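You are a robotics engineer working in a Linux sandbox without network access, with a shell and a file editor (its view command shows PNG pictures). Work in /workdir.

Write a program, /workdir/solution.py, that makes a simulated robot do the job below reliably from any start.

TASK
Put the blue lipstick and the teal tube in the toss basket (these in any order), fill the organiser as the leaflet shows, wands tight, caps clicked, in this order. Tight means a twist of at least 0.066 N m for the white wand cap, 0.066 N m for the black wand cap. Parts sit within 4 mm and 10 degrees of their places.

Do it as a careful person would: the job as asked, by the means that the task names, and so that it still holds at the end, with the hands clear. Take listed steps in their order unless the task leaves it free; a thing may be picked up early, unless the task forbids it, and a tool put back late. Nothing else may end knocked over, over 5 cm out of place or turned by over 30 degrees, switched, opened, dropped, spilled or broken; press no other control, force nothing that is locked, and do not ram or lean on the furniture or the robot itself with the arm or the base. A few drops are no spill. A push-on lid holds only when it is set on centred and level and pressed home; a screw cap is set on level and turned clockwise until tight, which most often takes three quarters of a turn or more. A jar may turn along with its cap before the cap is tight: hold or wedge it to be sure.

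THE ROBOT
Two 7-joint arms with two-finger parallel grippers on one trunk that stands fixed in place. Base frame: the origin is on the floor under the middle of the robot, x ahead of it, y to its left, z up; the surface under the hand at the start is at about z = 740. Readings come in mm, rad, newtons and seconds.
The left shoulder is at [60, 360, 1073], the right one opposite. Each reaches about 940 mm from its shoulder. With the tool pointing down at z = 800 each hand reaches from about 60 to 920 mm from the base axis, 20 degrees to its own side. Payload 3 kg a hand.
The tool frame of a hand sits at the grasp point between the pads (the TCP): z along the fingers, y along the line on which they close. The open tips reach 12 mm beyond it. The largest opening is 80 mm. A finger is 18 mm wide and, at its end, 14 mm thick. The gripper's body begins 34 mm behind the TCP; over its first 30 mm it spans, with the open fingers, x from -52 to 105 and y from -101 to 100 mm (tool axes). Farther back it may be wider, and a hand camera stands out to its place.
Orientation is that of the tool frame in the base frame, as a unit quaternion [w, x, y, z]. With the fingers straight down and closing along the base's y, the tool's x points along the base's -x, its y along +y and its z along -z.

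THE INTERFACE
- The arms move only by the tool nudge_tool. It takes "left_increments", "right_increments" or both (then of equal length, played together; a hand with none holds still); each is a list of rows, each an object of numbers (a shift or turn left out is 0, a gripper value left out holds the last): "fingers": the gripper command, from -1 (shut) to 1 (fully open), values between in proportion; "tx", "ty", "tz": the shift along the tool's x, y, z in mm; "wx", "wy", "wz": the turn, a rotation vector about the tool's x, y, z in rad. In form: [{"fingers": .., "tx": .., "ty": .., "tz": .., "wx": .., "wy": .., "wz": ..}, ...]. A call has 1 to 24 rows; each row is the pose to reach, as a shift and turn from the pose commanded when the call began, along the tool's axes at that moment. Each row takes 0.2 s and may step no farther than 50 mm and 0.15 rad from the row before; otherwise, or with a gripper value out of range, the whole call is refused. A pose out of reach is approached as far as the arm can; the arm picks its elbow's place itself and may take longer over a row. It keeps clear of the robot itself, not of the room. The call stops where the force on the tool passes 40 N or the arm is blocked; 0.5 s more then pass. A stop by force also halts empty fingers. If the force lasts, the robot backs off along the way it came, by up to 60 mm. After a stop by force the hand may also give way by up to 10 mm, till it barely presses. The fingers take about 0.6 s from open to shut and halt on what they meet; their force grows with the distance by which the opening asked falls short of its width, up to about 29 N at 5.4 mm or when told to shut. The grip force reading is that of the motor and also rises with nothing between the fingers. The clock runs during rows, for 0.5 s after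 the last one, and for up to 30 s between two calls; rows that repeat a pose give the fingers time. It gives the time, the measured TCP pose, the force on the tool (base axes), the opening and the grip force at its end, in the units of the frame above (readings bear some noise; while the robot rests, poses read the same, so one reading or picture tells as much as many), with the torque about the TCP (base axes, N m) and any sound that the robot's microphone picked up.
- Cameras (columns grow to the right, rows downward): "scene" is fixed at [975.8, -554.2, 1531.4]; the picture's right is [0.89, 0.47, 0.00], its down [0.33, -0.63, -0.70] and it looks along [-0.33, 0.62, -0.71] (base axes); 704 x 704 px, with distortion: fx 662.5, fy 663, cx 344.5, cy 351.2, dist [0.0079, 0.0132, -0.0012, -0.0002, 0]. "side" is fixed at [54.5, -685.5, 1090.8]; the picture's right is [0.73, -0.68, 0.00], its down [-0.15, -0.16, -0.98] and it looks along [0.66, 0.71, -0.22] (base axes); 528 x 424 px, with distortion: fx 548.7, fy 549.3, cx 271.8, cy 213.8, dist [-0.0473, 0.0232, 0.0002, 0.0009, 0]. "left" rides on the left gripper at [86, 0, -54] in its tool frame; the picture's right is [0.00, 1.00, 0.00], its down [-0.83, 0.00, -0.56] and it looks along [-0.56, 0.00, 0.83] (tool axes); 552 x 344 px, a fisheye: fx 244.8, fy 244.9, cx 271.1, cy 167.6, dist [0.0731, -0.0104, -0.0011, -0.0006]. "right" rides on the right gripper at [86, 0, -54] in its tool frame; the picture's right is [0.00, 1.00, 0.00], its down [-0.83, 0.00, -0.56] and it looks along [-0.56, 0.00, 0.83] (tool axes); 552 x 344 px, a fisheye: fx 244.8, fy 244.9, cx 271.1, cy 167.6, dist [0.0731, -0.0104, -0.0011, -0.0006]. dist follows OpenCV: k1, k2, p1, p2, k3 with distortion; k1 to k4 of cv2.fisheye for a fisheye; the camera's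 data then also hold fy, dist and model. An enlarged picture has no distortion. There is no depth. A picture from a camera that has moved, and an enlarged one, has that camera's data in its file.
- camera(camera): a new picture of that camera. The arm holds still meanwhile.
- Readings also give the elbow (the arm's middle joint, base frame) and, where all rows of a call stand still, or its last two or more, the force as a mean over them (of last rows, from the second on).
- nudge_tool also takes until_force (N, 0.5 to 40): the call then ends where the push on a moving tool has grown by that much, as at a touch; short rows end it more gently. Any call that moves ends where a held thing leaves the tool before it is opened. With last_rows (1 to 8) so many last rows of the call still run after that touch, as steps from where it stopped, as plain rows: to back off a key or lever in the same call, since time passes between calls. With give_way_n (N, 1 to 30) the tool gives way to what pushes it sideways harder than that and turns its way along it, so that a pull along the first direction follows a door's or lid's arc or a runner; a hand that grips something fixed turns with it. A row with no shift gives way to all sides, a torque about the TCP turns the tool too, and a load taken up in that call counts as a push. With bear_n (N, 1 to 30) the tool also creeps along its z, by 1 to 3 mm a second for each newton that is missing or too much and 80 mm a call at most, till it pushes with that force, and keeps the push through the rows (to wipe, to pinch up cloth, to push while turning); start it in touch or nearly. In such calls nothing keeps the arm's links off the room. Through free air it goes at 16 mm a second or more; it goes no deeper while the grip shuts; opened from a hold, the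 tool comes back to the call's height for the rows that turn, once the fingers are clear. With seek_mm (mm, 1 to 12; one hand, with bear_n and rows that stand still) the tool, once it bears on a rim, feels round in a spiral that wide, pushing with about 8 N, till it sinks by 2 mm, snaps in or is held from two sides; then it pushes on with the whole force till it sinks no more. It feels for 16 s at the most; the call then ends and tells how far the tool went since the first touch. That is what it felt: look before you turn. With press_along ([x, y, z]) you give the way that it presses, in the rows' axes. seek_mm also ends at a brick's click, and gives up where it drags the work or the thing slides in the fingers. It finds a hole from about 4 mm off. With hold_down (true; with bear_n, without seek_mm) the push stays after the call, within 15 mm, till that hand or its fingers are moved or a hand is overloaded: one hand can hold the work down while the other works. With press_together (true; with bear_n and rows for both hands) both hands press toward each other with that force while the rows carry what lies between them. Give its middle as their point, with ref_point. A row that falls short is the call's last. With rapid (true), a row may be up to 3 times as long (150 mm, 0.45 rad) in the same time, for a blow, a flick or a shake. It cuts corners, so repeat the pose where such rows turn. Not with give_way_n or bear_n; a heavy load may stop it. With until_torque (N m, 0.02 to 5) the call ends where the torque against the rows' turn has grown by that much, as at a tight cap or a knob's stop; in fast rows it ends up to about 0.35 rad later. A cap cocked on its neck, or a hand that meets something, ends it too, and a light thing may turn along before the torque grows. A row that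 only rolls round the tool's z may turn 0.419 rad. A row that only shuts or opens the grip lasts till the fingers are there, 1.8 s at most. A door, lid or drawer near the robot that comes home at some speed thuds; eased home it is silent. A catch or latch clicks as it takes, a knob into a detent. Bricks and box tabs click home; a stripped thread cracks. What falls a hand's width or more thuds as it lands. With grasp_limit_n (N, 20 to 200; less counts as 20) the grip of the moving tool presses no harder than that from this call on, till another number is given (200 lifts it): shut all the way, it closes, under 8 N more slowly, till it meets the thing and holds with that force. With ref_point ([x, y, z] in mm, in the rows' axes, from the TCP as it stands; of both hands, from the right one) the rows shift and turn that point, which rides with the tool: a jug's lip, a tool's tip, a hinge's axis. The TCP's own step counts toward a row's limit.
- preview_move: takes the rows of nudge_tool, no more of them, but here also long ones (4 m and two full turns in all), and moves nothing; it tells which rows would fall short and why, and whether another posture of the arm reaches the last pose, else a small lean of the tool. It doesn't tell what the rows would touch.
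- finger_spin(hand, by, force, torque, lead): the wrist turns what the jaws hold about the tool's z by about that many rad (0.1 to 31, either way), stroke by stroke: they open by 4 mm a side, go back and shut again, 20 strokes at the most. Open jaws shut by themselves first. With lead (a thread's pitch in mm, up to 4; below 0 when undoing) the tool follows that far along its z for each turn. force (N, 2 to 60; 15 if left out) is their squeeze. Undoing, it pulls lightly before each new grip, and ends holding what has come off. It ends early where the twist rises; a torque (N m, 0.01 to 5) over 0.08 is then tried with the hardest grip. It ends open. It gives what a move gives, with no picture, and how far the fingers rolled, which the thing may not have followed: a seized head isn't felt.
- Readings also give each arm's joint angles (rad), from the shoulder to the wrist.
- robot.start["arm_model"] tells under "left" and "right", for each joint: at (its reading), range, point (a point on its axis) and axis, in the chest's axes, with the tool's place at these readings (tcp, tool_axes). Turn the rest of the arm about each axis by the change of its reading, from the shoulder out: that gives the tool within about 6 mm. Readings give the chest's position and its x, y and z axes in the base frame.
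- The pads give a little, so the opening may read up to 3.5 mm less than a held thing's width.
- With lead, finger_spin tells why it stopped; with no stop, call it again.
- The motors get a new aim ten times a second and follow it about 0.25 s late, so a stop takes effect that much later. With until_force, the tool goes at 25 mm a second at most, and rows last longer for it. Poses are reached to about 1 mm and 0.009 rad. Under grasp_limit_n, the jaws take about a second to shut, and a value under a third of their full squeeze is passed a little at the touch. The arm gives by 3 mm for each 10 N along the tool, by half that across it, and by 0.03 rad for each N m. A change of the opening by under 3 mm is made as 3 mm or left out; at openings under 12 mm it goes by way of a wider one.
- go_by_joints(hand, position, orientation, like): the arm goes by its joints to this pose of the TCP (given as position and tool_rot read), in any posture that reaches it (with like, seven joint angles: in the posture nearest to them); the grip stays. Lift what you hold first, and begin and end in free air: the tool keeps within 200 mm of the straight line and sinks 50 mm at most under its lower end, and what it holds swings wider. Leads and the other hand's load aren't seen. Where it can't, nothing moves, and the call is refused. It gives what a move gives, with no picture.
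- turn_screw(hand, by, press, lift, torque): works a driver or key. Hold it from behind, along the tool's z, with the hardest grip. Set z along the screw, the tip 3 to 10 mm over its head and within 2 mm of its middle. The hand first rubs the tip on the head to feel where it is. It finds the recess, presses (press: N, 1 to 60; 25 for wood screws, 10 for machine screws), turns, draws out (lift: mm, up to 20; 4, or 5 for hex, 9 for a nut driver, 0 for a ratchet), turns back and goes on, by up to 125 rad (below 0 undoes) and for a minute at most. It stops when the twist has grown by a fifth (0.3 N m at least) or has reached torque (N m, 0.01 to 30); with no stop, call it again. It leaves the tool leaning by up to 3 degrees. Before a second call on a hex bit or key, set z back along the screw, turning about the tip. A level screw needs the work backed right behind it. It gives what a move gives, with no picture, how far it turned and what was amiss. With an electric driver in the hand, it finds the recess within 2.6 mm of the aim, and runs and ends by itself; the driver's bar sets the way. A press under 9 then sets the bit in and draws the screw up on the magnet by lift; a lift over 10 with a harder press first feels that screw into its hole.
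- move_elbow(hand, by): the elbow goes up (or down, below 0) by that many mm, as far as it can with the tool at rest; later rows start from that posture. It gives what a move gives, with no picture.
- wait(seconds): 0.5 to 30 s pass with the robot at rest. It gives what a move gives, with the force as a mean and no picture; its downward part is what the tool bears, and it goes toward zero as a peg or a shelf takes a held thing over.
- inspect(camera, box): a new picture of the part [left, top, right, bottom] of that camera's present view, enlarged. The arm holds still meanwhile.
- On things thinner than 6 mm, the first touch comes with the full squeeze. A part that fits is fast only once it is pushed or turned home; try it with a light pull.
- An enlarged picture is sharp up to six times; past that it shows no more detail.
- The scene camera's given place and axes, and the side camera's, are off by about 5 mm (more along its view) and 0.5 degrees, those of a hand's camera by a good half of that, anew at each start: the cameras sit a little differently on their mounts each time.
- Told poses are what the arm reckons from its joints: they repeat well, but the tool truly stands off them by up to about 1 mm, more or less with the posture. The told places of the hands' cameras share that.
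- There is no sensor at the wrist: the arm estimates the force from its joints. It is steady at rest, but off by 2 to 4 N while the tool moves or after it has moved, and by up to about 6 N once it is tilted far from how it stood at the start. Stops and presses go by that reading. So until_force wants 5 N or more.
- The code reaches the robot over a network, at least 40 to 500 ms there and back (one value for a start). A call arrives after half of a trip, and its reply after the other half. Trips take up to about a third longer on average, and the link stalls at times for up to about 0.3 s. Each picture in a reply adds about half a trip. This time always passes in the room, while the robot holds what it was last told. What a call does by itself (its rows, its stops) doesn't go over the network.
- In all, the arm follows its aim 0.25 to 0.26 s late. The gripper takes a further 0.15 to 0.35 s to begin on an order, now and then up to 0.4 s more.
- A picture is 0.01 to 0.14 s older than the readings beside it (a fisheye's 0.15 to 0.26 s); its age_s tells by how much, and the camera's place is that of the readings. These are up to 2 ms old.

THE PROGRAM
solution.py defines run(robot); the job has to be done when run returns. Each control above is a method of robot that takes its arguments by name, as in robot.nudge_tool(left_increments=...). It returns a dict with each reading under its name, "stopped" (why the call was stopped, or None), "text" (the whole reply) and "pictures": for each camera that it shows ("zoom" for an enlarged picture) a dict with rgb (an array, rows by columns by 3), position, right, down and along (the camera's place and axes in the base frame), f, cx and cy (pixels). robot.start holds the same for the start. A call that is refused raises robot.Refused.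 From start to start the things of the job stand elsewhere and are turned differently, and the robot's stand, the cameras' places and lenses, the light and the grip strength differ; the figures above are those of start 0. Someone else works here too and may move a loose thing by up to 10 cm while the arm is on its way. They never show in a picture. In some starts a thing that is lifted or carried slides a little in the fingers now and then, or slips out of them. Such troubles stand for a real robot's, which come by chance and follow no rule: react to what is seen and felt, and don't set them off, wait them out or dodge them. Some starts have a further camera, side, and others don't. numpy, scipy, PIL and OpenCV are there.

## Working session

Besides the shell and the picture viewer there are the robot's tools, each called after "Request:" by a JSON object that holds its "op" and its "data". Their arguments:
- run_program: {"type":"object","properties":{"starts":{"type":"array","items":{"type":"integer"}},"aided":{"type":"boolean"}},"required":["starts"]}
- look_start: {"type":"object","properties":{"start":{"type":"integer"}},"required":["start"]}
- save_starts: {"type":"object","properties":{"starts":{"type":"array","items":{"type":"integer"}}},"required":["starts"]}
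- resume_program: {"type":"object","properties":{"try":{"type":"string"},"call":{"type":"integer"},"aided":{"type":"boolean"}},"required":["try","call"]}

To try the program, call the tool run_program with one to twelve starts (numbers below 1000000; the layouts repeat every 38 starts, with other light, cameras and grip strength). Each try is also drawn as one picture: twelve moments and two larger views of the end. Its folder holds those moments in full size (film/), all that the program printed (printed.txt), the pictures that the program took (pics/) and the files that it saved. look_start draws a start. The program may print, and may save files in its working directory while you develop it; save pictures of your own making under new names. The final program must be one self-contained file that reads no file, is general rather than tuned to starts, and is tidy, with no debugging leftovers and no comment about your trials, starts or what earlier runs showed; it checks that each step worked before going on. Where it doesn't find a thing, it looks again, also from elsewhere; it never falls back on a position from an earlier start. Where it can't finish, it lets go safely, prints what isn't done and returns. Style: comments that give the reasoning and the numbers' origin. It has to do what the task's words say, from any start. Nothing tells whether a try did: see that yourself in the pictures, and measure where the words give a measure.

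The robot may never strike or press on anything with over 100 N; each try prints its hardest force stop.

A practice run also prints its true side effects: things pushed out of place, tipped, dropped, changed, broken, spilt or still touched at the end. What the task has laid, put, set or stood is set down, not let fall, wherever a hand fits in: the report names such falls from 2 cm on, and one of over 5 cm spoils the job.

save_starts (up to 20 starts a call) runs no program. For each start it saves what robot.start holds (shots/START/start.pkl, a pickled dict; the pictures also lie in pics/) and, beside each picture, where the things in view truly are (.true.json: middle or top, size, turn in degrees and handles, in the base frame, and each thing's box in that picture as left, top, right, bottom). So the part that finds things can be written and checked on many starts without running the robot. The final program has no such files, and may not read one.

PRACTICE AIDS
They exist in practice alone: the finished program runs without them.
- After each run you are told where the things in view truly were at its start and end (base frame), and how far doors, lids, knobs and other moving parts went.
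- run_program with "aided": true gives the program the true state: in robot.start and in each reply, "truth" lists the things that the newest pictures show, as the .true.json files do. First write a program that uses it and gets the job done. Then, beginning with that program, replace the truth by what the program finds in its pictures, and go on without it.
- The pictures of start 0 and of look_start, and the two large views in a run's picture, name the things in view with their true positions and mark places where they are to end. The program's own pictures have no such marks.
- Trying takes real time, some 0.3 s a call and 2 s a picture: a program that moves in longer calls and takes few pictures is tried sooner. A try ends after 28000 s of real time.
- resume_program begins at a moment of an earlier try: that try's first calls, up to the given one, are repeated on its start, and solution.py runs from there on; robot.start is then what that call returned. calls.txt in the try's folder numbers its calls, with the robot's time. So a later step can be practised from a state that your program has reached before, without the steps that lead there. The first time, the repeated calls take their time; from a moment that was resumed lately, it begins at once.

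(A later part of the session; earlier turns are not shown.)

```bash
cd /workdir && cat src/b_see.py
```

```text
# ----------------------------------------------------------------------------- pictures
# Colours as (lightness, red - green, blue - green), in natural logs of the ratio to the white
# table, which cancels the light and the camera's cast. The values are medians of the things.
COLOURS = {'red': (-1.0, 0.72, 0.06), 'pink': (-0.5, 0.46, 0.18), 'purple': (-0.7, 0.23, 0.33),
           'blue': (-1.0, -0.13, 0.48), 'teal': (-0.6, -0.47, 0.08), 'green': (-1.2, -0.21, -0.19),
           'gold': (-0.3, 0.10, -0.46), 'wood': (-0.62, 0.18, -0.31), 'orange': (-0.65, 0.45, -0.23),
           'brown': (-0.8, 0.21, -0.08), 'marble': (-0.15, 0.19, -0.03), 'bullet': (-0.9, 0.68, 0.06),
           'black': (-1.45, 0, 0), 'grey': (-0.8, 0, 0.02), 'silver': (-0.3, 0.03, -0.03),
           'white': (-0.3, 0.02, -0.03), 'table': (0, 0, 0)}
PALE = ('white', 'silver')  # these can't be told from the table


class View:
    """A picture of a hand camera. `tool` is the hand's (position, axes, gap) at that moment,
    `white` the table's colour in this camera, `mount` the correction of the camera's place."""

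    def __init__(self, picture, tool, white, mount):
        self.picture, self.tool, self.white = picture, tool, white
        self.rgb = picture['rgb'].astype(np.float32) / white.astype(np.float32)
        self.remount(mount)
        self.usable = self._usable()
        logs = np.log(cv2.GaussianBlur(self.rgb, (0, 0), 0.7) * 150 + 10)
        self.red, self.blue = logs[..., 0] - logs[..., 1], logs[..., 2] - logs[..., 1]
        # Exposure and shadows change, so lightness is counted from the table in this picture.
        light = logs.mean(2)
        neutral = (np.hypot(self.red, self.blue) < 0.1) & (self.usable > 0)
        self.light = light - (np.percentile(light[neutral], 65) if neutral.mean() > 0.15 else math.log(140))
        self.maps = {}

    def remount(self, mount):
        """`mount`: a shift (mm) and a turn (mrad) of the camera, in its own axes."""
        told = np.array([self.picture[key] for key in ('right', 'down', 'along')])
        self.eye = self.picture['position'] + mount[:3] @ told
        self.axes = Rotation.from_rotvec(mount[3:] / 1000).as_matrix() @ told

    def project(self, points):
        p, c = self.picture, (np.asarray(points, float) - self.eye) @ self.axes.T
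        if p.get('model') == 'fisheye':
            radius = np.hypot(c[..., 0], c[..., 1]) + 1e-9
            angle = np.minimum(np.arctan2(radius, c[..., 2]), 1.5)
            scale = angle * np.polyval([*p['dist'][::-1], 1], angle * angle) / radius
        else:
            scale = 1 / np.maximum(c[..., 2], 1e-3)
        return c[..., :2] * scale[..., None] * (p['f'], p.get('fy', p['f'])) + (p['cx'], p['cy'])

    def _usable(self):
        """1 where the picture shows the room: not the hand itself, nor the lens's dark rim."""
        rows, columns = self.rgb.shape[:2]
        mask = np.ones((rows, columns), np.uint8)
        position, axes, gap = self.tool
        lattice = np.array(list(itertools.product((0, 0.5, 1), repeat=3)))
        for low, high in hand_boxes(gap)[:7]:
            pixels = self.project(position + (low - 0.7 + lattice * (high - low + 1.4)) @ axes.T)
            cv2.fillConvexPoly(mask, cv2.convexHull(np.clip(pixels, -9999, 9999).astype(np.int32)), 0)
        if self.picture.get('model') == 'fisheye':
            v, u = np.ogrid[:rows, :columns]
            mask[np.hypot(u - self.picture['cx'], v - self.picture['cy']) > 1.08 * self.picture['f']] = 0
        return mask.astype(np.float32)

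    @staticmethod
    def read(image, pixels):
        """The image at these pixels, zero outside it."""
        flat = np.asarray(pixels, np.float32).reshape(-1, 2)
        padded = np.resize(flat, (-(-len(flat) // 512), 512, 2))  # remap wants a small rectangle
        values = cv2.remap(image, padded, None, cv2.INTER_LINEAR).reshape(-1, *image.shape[2:])
        return values[:len(flat)].reshape(pixels.shape[:-1] + image.shape[2:])

    def sample(self, image, points):
        return self.read(image, self.project(points))

    def shows(self, points):
        return self.sample(self.usable, points) > 0.99

    def colour(self, name):
        """How well each pixel matches a colour, 0 to 1. Shade, gloss and blur change lightness
        and saturation much more than hue, so the tolerance is narrow only across the hue."""
        if name not in self.maps:
            light, red, blue = COLOURS[name]
            strength, dl = math.hypot(red, blue), self.light - light
            if strength > 0.1:
                along = np.maximum((self.red * red + self.blue * blue) / strength, 0.01)
                across = (self.red * blue - self.blue * red) / strength
                spread = 0.02 + along * (0.3 if name == 'bullet' else 0.09)
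                miss = (np.log(along / strength) / 0.42) ** 2 + (across / spread) ** 2 + (dl / 0.35) ** 2
            else:
                dl = {'black': np.maximum(dl, 0), 'table': np.minimum(dl, 0)}.get(name, dl)
                spread = 0.05 if name in ('table', 'grey') else 0.1
                miss = ((self.red - red) ** 2 + (self.blue - blue) ** 2) / spread ** 2 + (dl / 0.33) ** 2
            self.maps[name] = np.exp(-miss / 2).astype(np.float32)
        return self.maps[name]

    def gold(self):
        """Yellowness, in which the organiser's frames stand out from both marble and holes."""
        if 'yellowness' not in self.maps:
            self.maps['yellowness'] = np.maximum(-self.blue, 0)
        return self.maps['yellowness']

    def profiles(self, points, tangents, reach, gold):
        """Edge strength (0 to 1) along the normal of each model edge, out to `reach` mm.
        Returns it with the pixels, the normals and the scale in pixels a mm."""
        pixels = self.project(points)
        along = unit(self.project(points + 0.1 * tangents) - pixels)
        normals = along[:, ::-1] * (1, -1)
        scale = self.picture['f'] / np.median(np.linalg.norm(points - self.eye, axis=1))
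        half, span = int(reach * scale) + 2, max(2, round(2 * scale)) if gold else 1
        line = pixels[:, None] + np.arange(-half - span, half + span + 1)[:, None] * normals[:, None]
        if 'smooth' not in self.maps:
            self.maps['smooth'] = cv2.GaussianBlur(self.rgb, (0, 0), 0.8)
        image = self.gold() if gold else self.maps['smooth']
        values = sum(self.read(image, line + aside * along[:, None]) for aside in (-1.5, 0, 1.5)) / 3
        before, after = values[:, :-2 * span], values[:, 2 * span:]
        if gold:  # the middle of a line 2 mm wide
            values = cv2.GaussianBlur(values, (0, 1), 0.6 * scale)
            strength = np.maximum(values[:, span:-span] - (before + after) / 2, 0) / 0.08
        else:  # a step, with a change of colour counting double since shadows have none
            grey = (after - before).mean(2)
            tint = ((after - before - grey[..., None]) ** 2).sum(2)
            strength = np.sqrt(grey ** 2 + 2 * tint) / (cv2.blur((before + after).mean(2) / 2, (9, 1)) + 0.3) / 0.06
        return strength / (1 + strength) * (self.read(self.usable, line[:, span:-span]) > 0.99), pixels, normals, scale


# ----------------------------------------------------------------------------- fitting edges
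Fit = namedtuple('Fit', 'body quality matches')
# How a fit may move a body. It searches the plane of the first two columns of `frame` and turns
# about the third; `slack` is the expected error of its 3 shifts (mm) and 3 turns (degrees).
Freedom = namedtuple('Freedom', 'frame pivot slack')


def visible_edges(view, body, others):
    points, tangents = body.edges(view.eye)
    keep = view.shows(points)
    for other in others:
        keep &= ~other.hides(points, view.eye)
    return points[keep], tangents[keep]


def edge_rates(view, points, pixels, normals, freedom):
    """How many pixels each edge moves along its normal for a mm, or a degree, of each freedom."""
    moves = [np.broadcast_to(axis, points.shape) for axis in freedom.frame.T]
    moves += [np.cross(axis, points - freedom.pivot) * math.pi / 180 for axis in freedom.frame.T]
    return np.stack([((view.project(points + 0.1 * m) - pixels) * normals).sum(1) * 10 for m in moves], 1)


def search_edges(views, body, others, freedom, reach):
    """The shift within `reach` that lays the most model edges on edges of the pictures."""
    steps = np.linspace(-reach, reach, 2 * int(min(reach / 0.4, 20)) + 1)
    shifts = np.array(list(itertools.product(steps, steps)))
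    total, count = np.zeros(len(shifts)), 0
    for view in views:
        points, tangents = visible_edges(view, body, others)
        if len(points) < 8:
            continue
        strength, pixels, normals, scale = view.profiles(points, tangents, 1.5 * reach + 1, body.name == 'organiser')
        strength = cv2.dilate(strength, np.ones((1, 2 * int(scale * (steps[1] - steps[0]) * 0.6) + 1)))
        strength -= strength.mean(1, keepdims=True)  # an edge in a busy place proves little
        offsets = edge_rates(view, points, pixels, normals, freedom)[:, :2] @ shifts.T
        index = np.clip(np.rint(offsets).astype(int) + strength.shape[1] // 2, 0, strength.shape[1] - 1)
        total += np.take_along_axis(strength, index, 1).sum(0)
        count += len(points)
    return total.max() / (count + 10), body.moved(freedom.frame[:, :2] @ shifts[total.argmax()])


def refine_edges(views, body, others, freedom, windows=(1.2, 0.8, 0.5, 0.4)):
    """Robust least squares on the nearest edges, in ever narrower windows (mm)."""
    done, fit = np.zeros(6), Fit(body, 0.0, [])
    for window in windows:
        rates, misses, weights, matches = [], [], [], []
        for view in views:
            points, tangents = visible_edges(view, body, others)
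            if len(points) < 8:
                continue
            strength, pixels, normals, scale = view.profiles(points, tangents, 2 * window, body.name == 'organiser')
            offsets = np.arange(1, strength.shape[1] - 1) - strength.shape[1] // 2
            before, at, after = strength[:, :-2], strength[:, 1:-1], strength[:, 2:]
            peaks = at * (at >= before) * (at > after) * np.exp(-(offsets / max(window * scale, 1.2)) ** 2 / 2)
            pick = np.arange(len(peaks)), peaks.argmax(1)
            bend = np.minimum(before[pick] - 2 * at[pick] + after[pick], -1e-6)
            found = offsets[pick[1]] + np.clip((before[pick] - after[pick]) / bend / 2, -0.5, 0.5)
            rates.append(edge_rates(view, points, pixels, normals, freedom) / scale)
            misses.append(found / scale)
            weights.append(np.clip(peaks[pick] * 2.5 - 0.5, 0, 1))
            matches.append((view, body.local(points), pixels + found[:, None] * normals, normals / scale, weights[-1]))
        if not rates:
            break
        rates, misses, weights = map(np.concatenate, (rates, misses, weights))
        prior, step = np.diag(1 / np.square(freedom.slack)), np.zeros(6)
        for _ in range(4):
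            w = weights / (1 + ((misses - rates @ step) / (window / 2)) ** 2) / 0.4 ** 2
            step = np.linalg.solve(rates.T @ (w[:, None] * rates) + prior, rates.T @ (w * misses) - prior @ done)
        done += step
        rotation = Rotation.from_rotvec(freedom.frame @ np.radians(step[3:])).as_matrix()
        body = body.moved(freedom.frame @ step[:3], rotation, freedom.pivot)
        fit = Fit(body, weights.sum() / (len(weights) + 10), matches)
    return fit


def fit_edges(views, body, others, freedom, reach, turns=(0,)):
    """Search, then refine. `quality` is the share of the model's edges that were found."""
    others = [o for o in others if o.name != body.name and np.linalg.norm(o.foot - body.foot) < 200]
    starts = [body.moved(rotation=turn(freedom.frame[:, 2], t), pivot=freedom.pivot) for t in turns]
    found = sorted((search_edges(views, start, others, freedom, reach) for start in starts), key=lambda f: -f[0])
    return max((refine_edges(views, start, others, freedom) for _, start in found[:2]), key=lambda f: f.quality)


def fit_standing(views, body, others, reach, yaw_known=False):
    """For an upright thing. Its height is known, up to the arm's own error of under 1 mm."""
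    period = body.kind.period
    turns = (0,) if not period else (-4, 0, 4) if yaw_known else np.arange(0, period, 9)
    slack = (20, 20, 0.1, 0.01, 0.01, 20 if period else 0.01)
    return fit_edges(views, body, others, Freedom(np.eye(3), body.foot, slack), reach, turns)
```

```bash
cd /workdir && cat src/c_find.py
```

```text
# ----------------------------------------------------------------------------- finding by colour
AREA = (330, 1030, -520, 700)  # the table as far as the hands reach: x from, to, y from, to
# The leaflet is an A3 sheet leaning back at 60 degrees. Its reddish drawings of the organiser
# cover these rectangles: across from, to (rightward from its middle), up from, to.
DRAWINGS = ((-195, -103, 25, 60), (-92, 45, 20, 70), (59, 197, 28, 103), (-192, -100, 160, 195),
            (-92, 0, 155, 190), (10, 100, 155, 190), (108, 200, 160, 195))
LEAFLET_UP = np.array([0.5, 0, 0.866])


def likeness(views, name, feet, axis=Z):
    """For each of the feet, how much the pictures look as if that thing were there with its z
    along `axis`, 0 to 1: its colour bands must be where they belong, and stop at its outline."""
    kind = KINDS[name]
    first, last = kind.bands[0], kind.bands[-1]
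    total, weight = np.zeros(len(feet)), np.zeros(len(feet))
    for view in views:
        sight = view.eye - (feet + 30 * axis)
        facing = unit(sight - np.outer(sight @ axis, axis))
        aside = np.cross(axis, facing)
        match, shown = 0, np.ones(len(feet), bool)
        for height, radius, colour in kind.bands:
            pixels = view.project(feet + height * axis + radius * facing)
            match += np.log(0.04 + view.read(view.colour(colour), pixels))
            shown &= view.read(view.usable, pixels) > 0.99
        match = np.exp(match / len(kind.bands)) - 0.04
        beyond = [(first[2], (first[0] + 10) * axis + side * 15 * aside) for side in (-1, 1)]
        beyond += [(first[2], -8 * axis + 13 * facing), (last[2], (kind.parts[-1].z1 + 8) * axis - 13 * facing)]
        for colour, offset in beyond:
            if colour not in PALE:
                match *= 1 - 0.6 * view.sample(view.colour(colour), feet + offset)
        # A view counts for more when it is near and shows the thing from the side.
        worth = shown * (unit(sight) * facing).sum(1) * (300 / np.linalg.norm(sight, axis=1)) ** 2
        total += worth * match
        weight += worth
    return total / (weight + 0.2)


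def looks_like(views, body):
    return likeness(views, body.name, body.foot[None], body.axes[:, 2])[0]


def blend(views, image_of, points):
    """The mean over the views that show each point, the near ones counting for more."""
    total = weight = 0
    for view in views:
        pixels = view.project(points)
        worth = view.read(view.usable, pixels) * (300 / np.linalg.norm(points - view.eye, axis=-1)) ** 3
        total, weight = total + worth * view.read(image_of(view), pixels), weight + worth
    return total / (weight + 0.03)


def top_pattern(name, u, v):
    """Where a big thing's top has its colour, and the regions where it must not."""
    half = KINDS[name].parts[0].head
    out = np.maximum(abs(u) - half[0], abs(v) - half[1])
    around = (out > 5) & (out < 14)
    if name == 'organiser':
        cell = np.min([np.maximum(abs(u - x), abs(v - y)) for x, y in CELLS.values()], 0)
        return (out < -1) & (cell > 15), [cell < 11, around]
    return (out < -1) & (out > -12), [around]


def find_big(views, name, colour, count):
    """The `count` best places for the organiser, the basket or the stand, as (score, body),
    by matching its top in the plane at its height."""
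    grid = table_grid(np.arange(AREA[0] - 100, AREA[1] + 100, 3.0), np.arange(AREA[2] - 100, AREA[3] + 100, 3.0),
                      KINDS[name].parts[0].z1)
    image = blend(views, lambda view: view.colour(colour), grid).astype(np.float32)
    offsets = table_grid(*[np.arange(-120, 121, 3.0)] * 2) * (1, 1, 0)
    yaws, scores = np.arange(0, 180, 5), []
    for yaw in yaws:
        inside, outsides = top_pattern(name, *(offsets @ turn(Z, yaw)).transpose(2, 0, 1)[:2])
        pattern = inside / inside.sum() - sum(o / o.sum() for o in outsides) / len(outsides)
        scores.append(cv2.filter2D(image, -1, pattern.astype(np.float32), borderType=cv2.BORDER_CONSTANT))
    best, found = np.max(scores, 0), []
    for _ in range(count):
        at = np.unravel_index(best.argmax(), best.shape)
        yaw = yaws[np.argmax([score[at] for score in scores])]
        found.append((best[at], Body(name, (*grid[at][:2], TABLE), turn(Z, yaw))))
        best[np.linalg.norm(grid - grid[at], axis=-1) < 50] = -1
    return found


def facing_front(views, organiser):
    """The cells look the same from both sides; the gold word KEEP marks the front."""
    flipped = organiser.moved(rotation=turn(Z, 180), pivot=organiser.point((0, 3, 0)))
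    word = np.array([(x, y, 30) for x in range(-18, 19) for y in range(-46, -37)], float)
    return max((organiser, flipped), key=lambda body: blend(views, View.gold, body.point(word)).mean())


def find_leaflet(views):
    """The leaflet as (middle of its foot, axes), by sweeping its plane through the pictures."""
    across, up = np.arange(-AREA[3], -AREA[2], 6.0), np.arange(8, 205, 8.0)
    u, v = np.meshgrid(np.arange(-222, 223, 6.0), up, indexing='ij')
    pattern = sum((u > a) & (u < b) & (v > c) & (v < d) for a, b, c, d in DRAWINGS).astype(np.float32)
    reddish = {view: np.clip(view.red / 0.12, 0, 1) for view in views}

    def match(x, yaw):
        axes = turn(Z, yaw)
        points = (x, 0, TABLE) - across[:, None, None] * axes[:, 1] + up[:, None] * (axes @ LEAFLET_UP)
        image = blend(views, reddish.get, points).astype(np.float32)
        scores = cv2.matchTemplate(image, pattern - pattern.mean(), cv2.TM_CCORR)[:, 0]
        return scores.max(), x, yaw, (x, 0, TABLE) - (across[scores.argmax()] + 222) * axes[:, 1]

    _, x, _, _ = max(match(x, 0) for x in range(700, 1080, 10))
    _, _, yaw, foot = max(match(x + dx, yaw) for dx in range(-15, 16, 3) for yaw in range(-6, 7, 2))
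    return foot, turn(Z, yaw)


def leaflet_points(foot, axes):
    """Its face, 4 mm proud for the error of the sweep, and the sides of its easel."""
    face = [u * Y + v * LEAFLET_UP for u in range(-216, 217, 12) for v in range(0, 301, 12)]
    sides = [(0.5 * v, u, h) for u in (-216, 216) for v in range(0, 301, 30) for h in np.arange(0, 0.866 * v, 20)]
    return foot + (np.array(face + sides) - 4 * X) @ axes.T


def under_leaflet(leaflet, points, margin):
    local = (points - leaflet[0]) @ leaflet[1]
    return (local[..., 0] > -margin) & (abs(local[..., 1]) < 216 + margin)


def bare_share(views, points):
    """In what share of the views one sees bare table top through each point."""
    def bare(view):
        if 'bare' not in view.maps:
            ground = (view.colour('table') > 0.25) | (view.colour('wood') > 0.1)
            view.maps['bare'] = cv2.erode(ground.astype(np.float32), np.ones((3, 3)))
        return view.maps['bare']
    return blend(views, bare, points)


def find_clutter(views, known, leaflet):
    """What else stands about, as points on its hull, and the spots where the table is clear.
    Where the table is hidden something stands, no higher than where the pictures see past it."""
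    grid = table_grid(np.arange(AREA[0], AREA[1] + 100, 10.0), np.arange(AREA[2] - 60, AREA[3] + 100, 10.0))
    bare = bare_share(views, grid + 4 * Z) > 0.4
    taken = ~bare & (np.cumsum(bare, 0) > 0) & ~under_leaflet(leaflet, grid, 25)  # not before the table's edge
    for body in known:
        taken &= body.distance(grid + 20 * Z) > 22
    taken = cv2.morphologyEx(taken.astype(np.uint8), cv2.MORPH_OPEN, np.ones((2, 2))) > 0
    levels = np.arange(15, 280, 15.0)
    columns = grid[taken][:, None] + levels[:, None] * Z
    solid = np.zeros(taken.shape + levels.shape, bool)
    solid[taken] = np.cumsum(bare_share(views, columns) > 0.4, 1) == 0
    core = np.all([np.roll(solid, s, axis) for axis, s in ((0, 1), (0, -1), (1, 1), (1, -1), (2, -1))], 0)
    clear = cv2.erode((bare & ~under_leaflet(leaflet, grid, 0)).astype(np.uint8), np.ones((9, 9)), borderValue=0) > 0
    return (grid[:, :, None] + levels[:, None] * Z)[solid & ~core], grid[clear]


def open_places(views, known, leaflet, area=AREA):
    """Where on the table a small thing could be: not bare, and not taken by a known thing."""
    feet = table_grid(np.arange(area[0], area[1], 3.0), np.arange(area[2], area[3], 3.0)).reshape(-1, 3)
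    feet = feet[(bare_share(views, feet + 12 * Z) < 0.6) & ~under_leaflet(leaflet, feet, 5)]
    for body in known:
        feet = feet[body.distance(feet + 12 * Z) > 8]
    return feet


def find_standing(views, names, feet, wrong=()):
    """Gives each name its best place, as {name: (score, body)}. The surest goes first, and no
    two share a place; `wrong` are bodies that a close look has refuted."""
    scores, found = {name: likeness(views, name, feet) for name in names}, {}
    for body in wrong:
        if body.name in scores:
            scores[body.name] *= np.linalg.norm(feet - body.foot, axis=1) > 25
    while scores and len(feet):
        name = max(scores, key=lambda n: scores[n].max())
        score = scores.pop(name)
        apart = np.linalg.norm(feet - feet[score.argmax()], axis=1)
        peak = np.maximum(score - 0.7 * score.max(), 0) * (apart < 12) + 1e-9 * (apart == 0)
        found[name] = score.max(), Body(name, peak @ feet / peak.sum())
        for other in scores.values():
            other *= apart > 18
    return found


def find_stand(views, wands):
    """The wand stand: wood of its size, with these wands in their holes."""
    def worth(stand):
        return math.prod(looks_like(views, wand_in(stand, name)) for name in wands)

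    stands = []
    for score, body in find_big(views, 'stand', 'wood', 6):
        fit = fit_standing(views, body, [], 9, yaw_known=True)
        stands += [(score * fit.quality, fit.body.moved(rotation=turn(Z, t))) for t in (0, 180)]
    return max(((score * worth(stand), stand) for score, stand in stands), key=lambda s: s[0])


def wand_in(stand, name):
    return Body(name, stand.point(WAND_HOLES[name]), stand.axes)


def calibrate(views, organiser):
    """The mount of one camera from its pictures of the organiser, taken at different yaws: only
    the true mount lets all of them agree on where the organiser is. Returns (mount, organiser)."""
    matches = []
    for view in views:
        loose = Freedom(np.eye(3), organiser.point((0, 0, 30)), (20, 20, 10, 1, 1, 10))
        starts = [fit_edges([view], organiser.moved(lift * Z), [], loose, 16, (-4, 0, 4)) for lift in (-6, 0, 6)]
        fit = refine_edges([view], max(starts, key=lambda f: f.quality).body, [], loose)
        if fit.quality < 0.3:
            raise Trouble('the organiser is not clear in a calibration picture')
        matches += fit.matches

    def placed(x):
        return organiser.moved((x[6], x[7], 0), turn(Z, x[8]))

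    def misses(x):
        result = [x[:3] / 6, x[3:6] / 10]  # the mounts are off by some mm and some mrad
        for view, points, pixels, normals, weights in matches:
            view.remount(x[:6])
            result.append(((view.project(placed(x).point(points)) - pixels) * normals).sum(1) * weights / 0.3)
        return np.concatenate(result)

    solution = least_squares(misses, np.zeros(9), loss='soft_l1')
    if np.percentile(abs(solution.fun[6:]), 80) > 1.5:
        raise Trouble('the calibration pictures disagree about the organiser')
    return solution.x[:6], placed(solution.x)
```

```bash
cd /workdir && cat src/d_arm.py; cat build.py; cat off.py; cat dev.py; cat mont.py; cat z_collect.py 2>/dev/null || cat src/z_collect.py
```

```text
# ----------------------------------------------------------------------------- the arms
# The fingers point down. `yaw` turns the hand about the vertical (at 0 the camera is on the
# robot's side and the fingers close along y); it is not wrapped, as the wrist can't turn
# endlessly. `tilt` leans the fingers away from the camera's side, about the line they close on.
class Pose(namedtuple('Pose', 'position yaw tilt')):
    @property
    def axes(self):
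        return turn(Z, self.yaw) @ np.diag([-1.0, 1, -1]) @ turn(Y, -self.tilt)

    def shifted(self, shift):
        return Pose(self.position + shift, self.yaw, self.tilt)

    def at_height(self, z):
        return self.shifted((z - self.position[2]) * Z)

    def towards(self, other, step=45, angle=7.5):
        """Poses on the way to the other; the steps keep under a row's 50 mm and 0.15 rad."""
        count = max(1, math.ceil(max(np.linalg.norm(other.position - self.position) / step,
                                     math.hypot(other.yaw - self.yaw, other.tilt - self.tilt) / angle)))
        return [Pose(*(a + (b - a) * i / count for a, b in zip(self, other))) for i in range(1, count + 1)]


class Arm:
    """One arm with its hand and its camera."""
    STRETCH = 704  # shoulder to wrist: 719 by the arm's model, less a margin from the straight elbow

    def __init__(self, robot, hand):
        self.robot, self.hand, self.side = robot, hand, 1 if hand == 'left' else -1
        start = robot.start
        self.shoulder = start['chest position'] + np.array(start['arm_model'][hand]['point'][0]) @ start['chest axes']
        self.pose = Pose(None, 0.0, 0.0)
        self.read(start)
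        self.mount = np.zeros(6)
        self.held = None  # the thing in the fingers, as a Body in tool axes
        picture = start['pictures'][hand]
        self.white = np.median(picture['rgb'][40:220, 120:430].reshape(-1, 3), 0)  # mostly table
        self.lens = self.view(picture)

    def read(self, reply):
        w, *xyz = reply[f'{self.hand}_tool_rot']
        self.axes = Rotation.from_quat([*xyz, w]).as_matrix()
        self.gap = reply[f'{self.hand}_finger_gap']
        yaw = self.pose.yaw + wrap(bearing(self.axes[:, 1]) - 90 - self.pose.yaw)
        tilt = math.degrees(math.atan2(-self.axes[2, 0], -self.axes[2, 2]))
        self.pose = Pose(np.array(reply[f'{self.hand}_position'], float), yaw, tilt)
        self.reply = reply
        return reply

    def yaw_limits(self, position, tilt=0):
        """The last joint turns 119 degrees to the arm's own side and 209 to the other, counted
        from the way the arm points. The margin is for the elbow, which the arm places itself."""
        middle, half = bearing(position - self.shoulder) - 45 * self.side, 164 - 18 - abs(tilt) / 3
        return middle - half, middle + half

    def stretch(self, pose):
        """The wrist is 207 behind the TCP and 88 off the tool's axis, towards the shoulder."""
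        line = pose.position - self.shoulder
        along = line @ pose.axes[:, 2]
        return math.hypot(along - 207, math.sqrt(max(line @ line - along ** 2, 0)) - 88)

    def reaches(self, pose):
        low, high = self.yaw_limits(pose.position, pose.tilt)
        return low <= pose.yaw <= high and 260 < self.stretch(pose) < self.STRETCH

    def follow(self, poses, gap=None, rest=0, **options):
        """Goes through the poses, then rests for so many rows. Rows are taken from the measured
        pose, so that each move also takes out what the one before it missed."""
        poses = list(poses) + [poses[-1]] * rest
        while poses:
            count = sum(abs(p.yaw - self.pose.yaw) < 165 for p in poses[:24])  # a row's turn is under half a turn
            rows = []
            for pose in poses[:count]:
                shift = (pose.position - self.pose.position) @ self.axes
                rotation = Rotation.from_matrix(self.axes.T @ pose.axes).as_rotvec()
                rows.append(dict(zip(('tx', 'ty', 'tz', 'wx', 'wy', 'wz'), map(float, (*shift, *rotation)))))
            if gap is not None:
                rows[0]['fingers'] = gap / 40 - 1
            last, poses = poses[count - 1], poses[count:]
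            self.read(self.robot.nudge_tool(**{f'{self.hand}_increments': rows}, **options))
            if self.reply['stopped']:
                break
            if poses:  # go on from where it really is
                poses = self.pose.towards(poses[0]) + poses[1:] if last is not poses[0] else poses
        return self.reply

    def go(self, pose, step=45, angle=7.5, **options):
        return self.follow(self.pose.towards(pose, step, angle), **options)

    def set_gap(self, gap, **options):
        row = {'fingers': gap / 40 - 1}
        return self.read(self.robot.nudge_tool(**{f'{self.hand}_increments': [row, row]}, **options))

    def view(self, picture):
        return View(picture, (self.pose.position, self.axes, self.gap), self.white, self.mount)

    def look(self):
        return self.view(self.robot.camera(camera=self.hand)['pictures'][self.hand])

    def pixels(self, points, pose=None):
        """Where the points would be in the camera's whole picture."""
        position, axes = (pose.position, pose.axes) if pose else (self.pose.position, self.axes)
        self.lens.remount(self.mount)
        return self.lens.project(self.lens.tool[0] + (points - position) @ axes @ self.lens.tool[1].T)

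    def eye(self, pose):
        return pose.position + pose.axes @ ((self.lens.eye - self.lens.tool[0]) @ self.lens.tool[1])

    def zoom(self, points, margin=12):
        """An enlarged picture of the points; a box under a sixth of the picture adds no detail."""
        pixels, size = self.pixels(points), np.array(self.lens.rgb.shape[1::-1])
        half = int(np.clip(np.ptp(pixels, axis=0).max() / 2 + margin, size[0] / 12, size[1] / 2 - 1))
        u, v = np.clip((pixels.min(0) + pixels.max(0)) / 2, half, size - half).astype(int).tolist()
        box = [u - half, v - half, u + half, v + half]
        return self.view(self.robot.inspect(camera=self.hand, box=box)['pictures']['zoom'])

    def to_room(self, body, pose=None):
        position, axes = (pose.position, pose.axes) if pose else (self.pose.position, self.axes)
        return Body(body.name, position + axes @ body.foot, axes @ body.axes)

    def to_tool(self, body):
        return Body(body.name, (body.foot - self.pose.position) @ self.axes, self.axes.T @ body.axes)
import glob,sys
src=''.join(open(f).read() for f in sorted(glob.glob('/workdir/src/[a-y]_*.py')))
open('/workdir/sol.py','w').write(src)
if len(sys.argv)>1:
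    open('/workdir/solution.py','w').write(src+(open('/workdir/src/'+sys.argv[1]).read() if sys.argv[1]!='final' else ''))
import sys,time,pickle,glob,numpy as np,cv2
import sol; from sol import *
from dev import data,truth,loadpic
from mont import mont
np.set_printoptions(precision=2,suppress=True,linewidth=200)
def tname(n): return {'gold cap':'gold lipstick cap','black cap':'black lipstick cap','red cap':'red lipstick cap','gold lipstick':'gold satin lipstick','black lipstick':'black satin lipstick','red lipstick':'red satin lipstick','green lipstick':'green satin lipstick','organiser':'marble organiser','basket':'toss basket'}.get(n,n)
def tbodies(T):
    B={}
    for n in KINDS:
        t=T.get(tname(n))
        if t: B[n]=Body(n,[*(t.get('centre') or t['top'])[:2],t['foot_top_z'][0] if 'foot_top_z' in t else 740],turn(Z,t['yaw']))
    return B
def overlay(v,bodies,others=(),k=1,flip=True):
    im=cv2.convertScaleAbs(cv2.resize(v.picture['rgb'][...,::-1],None,fx=k,fy=k,interpolation=cv2.INTER_CUBIC),alpha=1.25)
    for b,c in zip(bodies,[(0,255,0),(255,128,0),(0,0,255),(255,0,255)]*9):
        p,t=visible_edges(v,b,[o for o in others if o.name!=b.name])
        for q in v.project(p): cv2.circle(im,tuple(np.rint(((q+.5)*k-.5)*8).astype(int)),8,c,-1,cv2.LINE_AA,3)
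    return im[::-1,::-1].copy() if flip else im
def oldviews(f):
    M=pickle.load(open('mounts.pkl','rb')); d=data(f); W={}
    for h in HANDS:
        W[h]=np.median(np.concatenate([r['pic']['rgb'][60:220:4,100:450:4].reshape(-1,3) for r in d['rec'] if r['kind']=='survey' and r['hand']==h]),0)
    for r in d['rec']: r['v']=View(r['pic'],(*r['pose'],80),W[r['hand']],M[f,r['hand']])
    return d
def newviews(f,cal=True):
    d=data(f); M=pickle.load(open('mounts.pkl','rb'))
    for r in d['rec']: r['v']=View(r['pic'],r['tool'],r['white'],M.get((f,r['hand']),np.zeros(6)) if cal else np.zeros(6))
    return d
import json,glob,pickle,numpy as np,cv2
def truth(s):
    d={}
    for f in glob.glob(f'/workdir/shots/{s}/pics/*.true.json'):
        for t in json.load(open(f))['things']: d[t['name']]=t
    return d
def start(s): return pickle.load(open(f'/workdir/shots/{s}/start.pkl','rb'))
def loadpic(path):
    p=json.load(open(path.replace('.png','.json')))
    p={k:(np.array(v) if isinstance(v,list) else v) for k,v in p.items()}
    p['rgb']=cv2.imread(path)[...,::-1].copy()
    return p
def proj(p,X):
    X=np.asarray(X,float); d=X-p['position']
    c=np.stack([d@p['right'],d@p['down'],d@p['along']],-1)
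    fy=p.get('fy',p['f'])
    if p.get('model')=='fisheye':
        r=np.hypot(c[...,0],c[...,1])+1e-9; th=np.arctan2(r,c[...,2]); k=p['dist']
        t=th*(1+k[0]*th**2+k[1]*th**4+k[2]*th**6+k[3]*th**8)
        x=c[...,0]*t/r; y=c[...,1]*t/r
    else:
        x=c[...,0]/c[...,2]; y=c[...,1]/c[...,2]
        if 'dist' in p:
            k1,k2,p1,p2,k3=p['dist']; r2=x*x+y*y; g=1+k1*r2+k2*r2**2+k3*r2**3
            x,y=x*g+2*p1*x*y+p2*(r2+2*x*x), y*g+p1*(r2+2*y*y)+2*p2*x*y
    return np.stack([p['f']*x+p['cx'],fy*y+p['cy']],-1)
def plane(p,O,ex,ey,xr,yr,k,grid=10,gain=1.3):
    u,v=np.meshgrid(xr[0]+np.arange(int((xr[1]-xr[0])*k))/k,yr[1]-np.arange(int((yr[1]-yr[0])*k))/k)
    X=np.asarray(O)+u[...,None]*np.asarray(ex)+v[...,None]*np.asarray(ey)
    q=proj(p,X).astype(np.float32)
    im=cv2.convertScaleAbs(cv2.remap(p['rgb'][...,::-1].copy(),q[...,0],q[...,1],cv2.INTER_CUBIC),alpha=gain)
    if grid:
        o=im.copy()
        for t in range(-1500,1500,grid):
            x=int(round((t-xr[0])*k)); y=int(round((yr[1]-t)*k))
            cv2.line(o,(x,0),(x,5000),(0,255,0),1); cv2.line(o,(0,y),(5000,y),(0,255,0),1)
        im=cv2.addWeighted(im,.75,o,.25,0)
        for t in range(-1500,1500,grid):
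            x=int(round((t-xr[0])*k)); y=int(round((yr[1]-t)*k))
            cv2.putText(im,str(t),(x,im.shape[0]-3),0,.35,(0,255,255)); cv2.putText(im,str(t),(0,y),0,.35,(0,255,255))
    return im
def data(path):
    d=pickle.load(open(path+'/data.pkl','rb'))
    for r in d['rec']: r['pic']['rgb']=cv2.imdecode(r['pic']['rgb'],1)
    return d
import sys,cv2,numpy as np
def mont(ims,cols=4,size=480,out='/workdir/v/a.png'):
    o=[]
    for i in ims:
        if isinstance(i,str): i=cv2.imread(i)
        k=size/max(i.shape[:2]); i=cv2.resize(i,None,fx=k,fy=k,interpolation=cv2.INTER_AREA if k<1 else cv2.INTER_CUBIC)
        o.append(i)
    H=max(i.shape[0] for i in o); W=max(i.shape[1] for i in o)
    o=[np.pad(i,((0,H-i.shape[0]),(0,W-i.shape[1]),(0,0))) for i in o]
    while len(o)%cols: o.append(o[0]*0)
    cv2.imwrite(out,np.vstack([np.hstack(o[i:i+cols]) for i in range(0,len(o),cols)]))
if __name__=='__main__': mont(sys.argv[3:],int(sys.argv[1]),int(sys.argv[2]))


def log(*a): print(*a,file=open('log.txt','a'))
def run(robot):
    import pickle
    A={h:Arm(robot,h) for h in HANDS}; rec=[]; T={t['name']:t for t in robot.start['truth']}
    def keep(kind,a,v,name=None):
        p=dict(v.picture); p['rgb']=cv2.imencode('.png',p['rgb'])[1]
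        for t in a.reply.get('truth',[]): T[t['name']]=t
        rec.append(dict(kind=kind,hand=a.hand,pic=p,tool=v.tool,white=a.white,name=name))
    def go(a,p,**k):
        r=a.go(p,rest=2,**k); log(a.hand,p.position.round(),round(p.yaw),p.tilt,'err',(a.pose.position-p.position).round(1),round(a.pose.yaw-p.yaw,1),round(a.pose.tilt-p.tilt,1),'stretch',round(a.stretch(p)),r['stopped'],r[a.hand+'_joint angles'],r['clock'])
    P=lambda x,y,z,yaw=0,tilt=0: Pose(np.array([x,y,z],float),yaw,tilt)
    go(A['right'],P(350,-430,1020))
    for h,S in(('left',[(470,130,0),(700,130,0),(750,330,-90),(750,330,90),(700,440,0),(470,440,0)]),('right',[(470,-270,0),(700,-270,0),(750,-150,-90),(750,-150,90),(700,-30,0),(470,-30,0)])):
        a=A[h]
        for x,y,yaw in S:
            go(a,P(x,y,1000,yaw)); keep('survey',a,a.look())
        go(a,P(350,430*a.side,1020))
    T.update({t['name']:t for t in robot.camera(camera='scene')['truth']})
    o=T['marble organiser']; O=Body('organiser',[*o['centre'][:2],740],turn(Z,o['yaw']))
    names=[n for n in T if n not in('marble organiser','toss basket')]
    rng=np.random.default_rng(int(o['centre'][0]*1000+o['centre'][1]))
    for h in HANDS:
        a=A[h]; d=(O.foot-a.shoulder)*[1,1,0]; c=a.shoulder+unit(d)*min(np.linalg.norm(d)-10,740)
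        for dy,z in((-70,940),(0,1000),(70,940)):
            go(a,P(c[0],c[1],z,bearing(d)+dy)); keep('calib',a,a.zoom(O.skin(),6))
        mine=[n for n in names if np.linalg.norm((T[n]['centre']-a.shoulder)[:2])<740 and T[n]['centre'][0]<790 and (T[n]['centre'][1]>60)==(h=='left')]
        for n in rng.permutation(mine)[:3]:
            c=np.array(T[n]['centre']); b=bearing(c-a.shoulder)
            for dy,z in((-90,900),(0,880),(90,900)):
                go(a,P(c[0],c[1],z,b+dy),gap=40); keep('close',a,a.zoom(np.array([[*c[:2],T[n]['foot_top_z'][0]],[*c[:2],T[n]['foot_top_z'][1]]]),35),str(n))
        go(a,a.pose.at_height(1000)); go(a,P(350,430*a.side,1020))
    pickle.dump(dict(rec=rec,T=T),open('data.pkl','wb'))
```

View /workdir/start0/pics/000_scene.png

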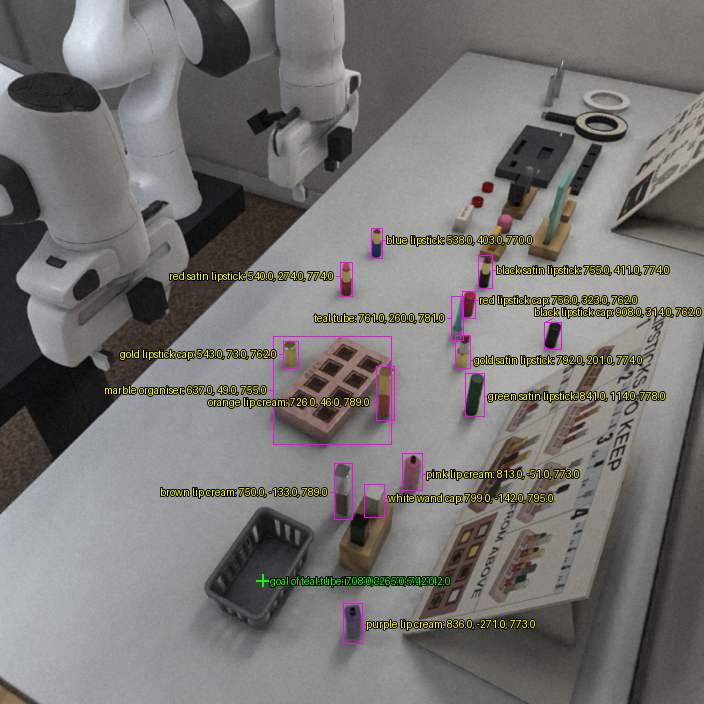

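```bash
cd /workdir && cat t5.py; echo ------; cat t6.py; echo -----; cat t11.py; echo ----; cat t8.py; ls runs; cat lib0.py | head -120
```

```text
from off import *
ims=[]
for f in sorted(glob.glob('runs/011*')):
    d=oldviews(f); B=tbodies(d['T']); V=[r['v'] for r in d['rec'] if r['kind']=='survey']; t0=time.time()
    e=lambda b:'%s %.0f'%((b.foot-B[b.name].foot)[:2].round(0),wrap(b.yaw-B[b.name].yaw,180 if b.name!='organiser' else 360))
    M={h:np.zeros(6) for h in HANDS}
    for r in d['rec']: r['v'].remount(M[r['hand']])
    o=find_big(V,'organiser','marble',2); s='%s org %.2f/%.2f %s'%(f[-2:],o[0][0],o[1][0],e(o[0][1])); o=o[0][1]
    for h in HANDS:
        C=[r['v'] for r in d['rec'] if r['kind']=='calib' and r['hand']==h]
        try: M[h],o2=calibrate(C,o); o=facing_front(C,o2); s+=' cal '+e(o)+str((M[h]-pickle.load(open('mounts.pkl','rb'))[f,h])[:3].round(1))
        except Trouble as t: s+=' FAIL '+str(t)[:20]
    for r in d['rec']: r['v'].remount(M[r['hand']])
    t1=time.time()
    b=find_big(V,'basket','grey',3); F=[fit_standing(V,x[1],[],9,True) for x in b]; s+=' bas '+' '.join('%.2f,%.2f'%(x[0],y.quality) for x,y in zip(b,F))+e(F[0].body)
    sc,st=find_stand(V,WANDS); s+=' stand %.3f %s'%(sc,e(wand_in(st,'white wand cap')))
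    t2=time.time(); L=find_leaflet(V); s+=' leaf %s %.0f'%(L[0][:2].round(),bearing(L[1][:,0]))
    K=[o,F[0].body,st]; t3=time.time()
    R=find_standing(V,LOOSE,open_places(V,K,L)); E={n:np.linalg.norm(b.foot-B[n].foot) for n,(q,b) in R.items()}
    s+=' loose min %.2f err %.0f %s'%(min(q for q,b in R.values()),max(E.values()),[n for n in E if E[n]>8]); t4=time.time()
    C,free=find_clutter(V,K+[b for q,b in R.values()],L)
    print(s,len(C),np.diff([t0,t1,t2,t3,t4,time.time()]).round(1))
    im=np.full((480,840,3),255,np.uint8); px=lambda p:(int((850-p[1])*.58),int((1140-p[0])*.58))
    for p in free: cv2.circle(im,px(p),1,(0,200,0),-1)
    for p in C[np.argsort(C[:,2])]: cv2.circle(im,px(p),3,(int(255-(p[2]-740)*.9),0,int((p[2]-740)*.9)),-1)
    for p in np.vstack([leaflet_points(*L)]+[b.skin() for b in K+[b for q,b in R.values()]]): cv2.circle(im,px(p),1,(0,0,0),-1)
    ims.append(im)
mont(ims[:6],2,700)
------
from off import *
MM=pickle.load(open('mounts.pkl','rb'))
for f in sorted(glob.glob('runs/013*')):
    d=newviews(f,False); B=tbodies(d['T']); V=[r['v'] for r in d['rec'] if r['kind']=='survey']
    e=lambda b:'%s %.1f'%((b.foot-B[b.name].foot)[:2].round(1),wrap(b.yaw-B[b.name].yaw))
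    o=find_big(V,'organiser','marble',2); s='%s org %.2f/%.2f'%(f[-2:],o[0][0],o[1][0]); o=o[0][1]
    for h in HANDS:
        C=[r['v'] for r in d['rec'] if r['kind']=='calib' and r['hand']==h]
        try: m,o2=calibrate(C,o); o=facing_front(C,o2); s+=' | '+e(o)+str(m.round(1)); MM[f,h]=m
        except Trouble as t: s+=' FAIL '+str(t)[:20]; continue
        s+=str(np.array([fit_standing([c],o,[],3,True).quality for c in C]))
    print(s)
pickle.dump(MM,open('mounts.pkl','wb'))
-----
from off import *
ims=[]
for f in sorted(glob.glob('runs/013*'))[:6]:
    d=newviews(f); B=tbodies(d['T']); V=[r['v'] for r in d['rec'] if r['kind']=='survey']
    w=B['white wand cap']; st=Body('stand',w.point((22.5,0,-12)),w.axes)
    print(f[-2:],'true',st.foot,[round(looks_like(V,wand_in(st,n)),2) for n in WANDS],[(round(float(s),2),b.foot[:2].tolist(),round(b.yaw)) for s,b in find_big(V,'stand','wood',4)])
    v=min(V,key=lambda v:np.linalg.norm(v.eye-st.foot-[-150,0,300])); c=v.project(st.point((0,0,50))).astype(int)*4
    im=overlay(v,[st]+[wand_in(st,n) for n in WANDS],[st],4,False); ims.append(im[max(c[1]-200,0):c[1]+200,c[0]-200:c[0]+200][::-1,::-1])
mont(ims,3,400)
----
# signed misses of model edges (mm, outward positive) per edge group, after a joint fit of three views
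from off import *
inv={tname(n):n for n in KINDS}; res={}; spread={}; ims={}
for f in sorted(glob.glob('runs/013*')):
    d=newviews(f); B=tbodies(d['T']); C=[r for r in d['rec'] if r['kind']=='close']
    for i in range(0,len(C),3):
        n=inv[C[i]['name']]; V=[r['v'] for r in C[i:i+3]]; O=[o for o in B.values() if o.name!='basket']
        if 'wand' in n: O.append(Body('stand',B[n].point((0,22.5,-12)) if 0 else B[n].point((22.5,0,-12)),B[n].axes))
        F=fit_standing(V,B[n],O,5); S=[fit_standing([v],F.body,O,3,True) for v in V]
        for v,x in zip(V,S):
            rad=unit((F.body.foot-v.eye)*[1,1,0]); e=x.body.foot-F.body.foot
            spread.setdefault(n,[]).append((e@rad,e@np.cross(Z,rad),wrap(x.body.yaw-B[n].yaw,KINDS[n].period or 1e-9),x.quality,looks_like([v],x.body)))
            for vv,p,px,nr,w in x.matches:
                P=x.body.point(p); m=((px-vv.project(P))*nr).sum(1); out=np.sign(((vv.project(x.body.point(p*[1.01,1.01,1]))-vv.project(P))*nr).sum(1))
                e=x.body.local(vv.eye); c=(unit(p[:,:2])@unit(e[:2]))
                zs=sorted({z for q in KINDS[n].parts for z in q[:2]})
                for pp,mm,ww,cc in zip(p,m*out,w,c):
                    rim=[z for z in zs if abs(z-pp[2])<.01]
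                    key=('rim%g r%.0f %s'%(rim[0],np.abs(pp[:2]).max() if KINDS[n].period else np.hypot(*pp[:2]),'near' if cc>.6 else 'far' if cc<-.6 else '-') if rim else 'side%g'%max(z for z in zs if z<pp[2]))
                    if ww>.3 and key[-1]!='-': res.setdefault(n.split()[-1]+('S' if 'orange' in n or 'brown' in n else 'G' if 'green' in n else 'W' if 'wand' in n else ''),{}).setdefault(key,[]).append(mm)
        ims.setdefault(n,overlay(V[1],[S[1].body],O))
for n,v in spread.items():
    v=np.array(v); print('%-17s'%n,len(v),'mean',v[:,:3].mean(0),'sd',v[:,:3].std(0),'q',v[:,3].min().round(2),v[:,3].mean().round(2),'like',v[:,4].min().round(2),v[:,4].mean().round(2))
for n,r in res.items(): print(n,'; '.join('%s %+.2f'%(k,np.median(v)) for k,v in sorted(r.items()) if len(v)>25))
mont([i[:,100:452] for i in ims.values()],5,552)
003_start6
004_start0
005_start0
006_start0
007_start0
008_start4
009_start4
010_start4
011_start40
011_start43
011_start45
011_start46
011_start54
011_start60
011_start62
011_start66
011_start67
011_start71
011_start72
011_start74
012_start4
013_start41
013_start43
013_start45
013_start47
013_start54
013_start57
013_start63
013_start66
013_start70
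013_start73
import numpy as np, cv2, math
from scipy.spatial.transform import Rotation as Ro
from dev import proj
def rotm(q): return Ro.from_quat([q[1],q[2],q[3],q[0]]).as_matrix()
DOWN=np.diag([-1.,1,-1])
def Rz(a): return Ro.from_euler('z',a).as_matrix()
def Ry(a): return Ro.from_euler('y',a).as_matrix()
def ori(yaw,tilt=0): return Rz(math.radians(yaw))@DOWN@Ry(-math.radians(tilt))
def log(*a): print(*a,file=open('log.txt','a'))
class Bot:
    def __init__(s,robot):
        s.r=robot; s.last=robot.start; s.cmd={h:s.pose(h) for h in('left','right')}
    def pose(s,h): return np.array(s.last[h+'_position']),rotm(s.last[h+'_tool_rot'])
    def call(s,name,**k):
        s.last=getattr(s.r,name)(**k); return s.last
    def go(s,h,p=None,R=None,fingers=None,step=45,astep=.14,hold=0,**k):
        p0,R0=s.cmd[h]
        p=p0 if p is None else np.array(p,float); R=R0 if R is None else R
        w=Ro.from_matrix(R0.T@R).as_rotvec(); t=R0.T@(p-p0)
        n=max(1,math.ceil(max(np.linalg.norm(t)/step,np.linalg.norm(w)/astep)))
        if n+hold>24:
            s.go(h,(p0+p)/2,R0@Ro.from_rotvec(w/2).as_matrix(),fingers,step,astep,**k)
            if s.last['stopped']: return s.last
            return s.go(h,p,R,fingers,step,astep,hold,**k)
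        rows=[dict(zip(('tx','ty','tz','wx','wy','wz'),map(float,np.r_[t,w]*min(i,n)/n))) for i in range(1,n+1+hold)]
        if fingers is not None: rows[0]['fingers']=fingers
        s.call('nudge_tool',**{h+'_increments':rows},**k)
        pm,Rm=s.pose(h)
        s.cmd[h]=(pm,Rm) if s.last['stopped'] else (p,R)
        log(h,'->',p.round(1),'err',(pm-p).round(1),(Ro.from_matrix(Rm@R.T).as_rotvec()*1000).round(1),'F',s.last[h+'_ft_force'],s.last[h+'_moment'],'gap',s.last[h+'_finger_gap'],s.last[h+'_grasp_force'],'t',s.last['clock'],s.extra())
        return s.last
    def extra(s):
        return [l for l in s.last['text'].split('\n') if not l.startswith(('left_','right_','clock','chest','head','left joints','right joints'))]
    def look(s,cam):
        s.pic=s.r.camera(camera=cam)['pictures'][cam]; return s.pic
    def campose(s,h):
        p,R=s.pose(h); pic=dict(s.r.start['pictures'][h]); p0=np.array(s.r.start[h+'_position']); R0=rotm(s.r.start[h+'_tool_rot'])
        M=R@R0.T
        for k in('right','down','along'): pic[k]=M@pic[k]
        pic['position']=p+M@(pic['position']-p0); return pic
    def zoom(s,cam,X,half):
        pic=s.campose(cam) if cam in('left','right') else s.r.start['pictures'][cam]
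        u,v=proj(pic,X)
        H,W=pic['rgb'].shape[:2]; u=min(max(u,half),W-half); v=min(max(v,half),H-half)
        return s.r.inspect(camera=cam,box=[int(u-half),int(v-half),int(u+half),int(v+half)])['pictures']['zoom']
```

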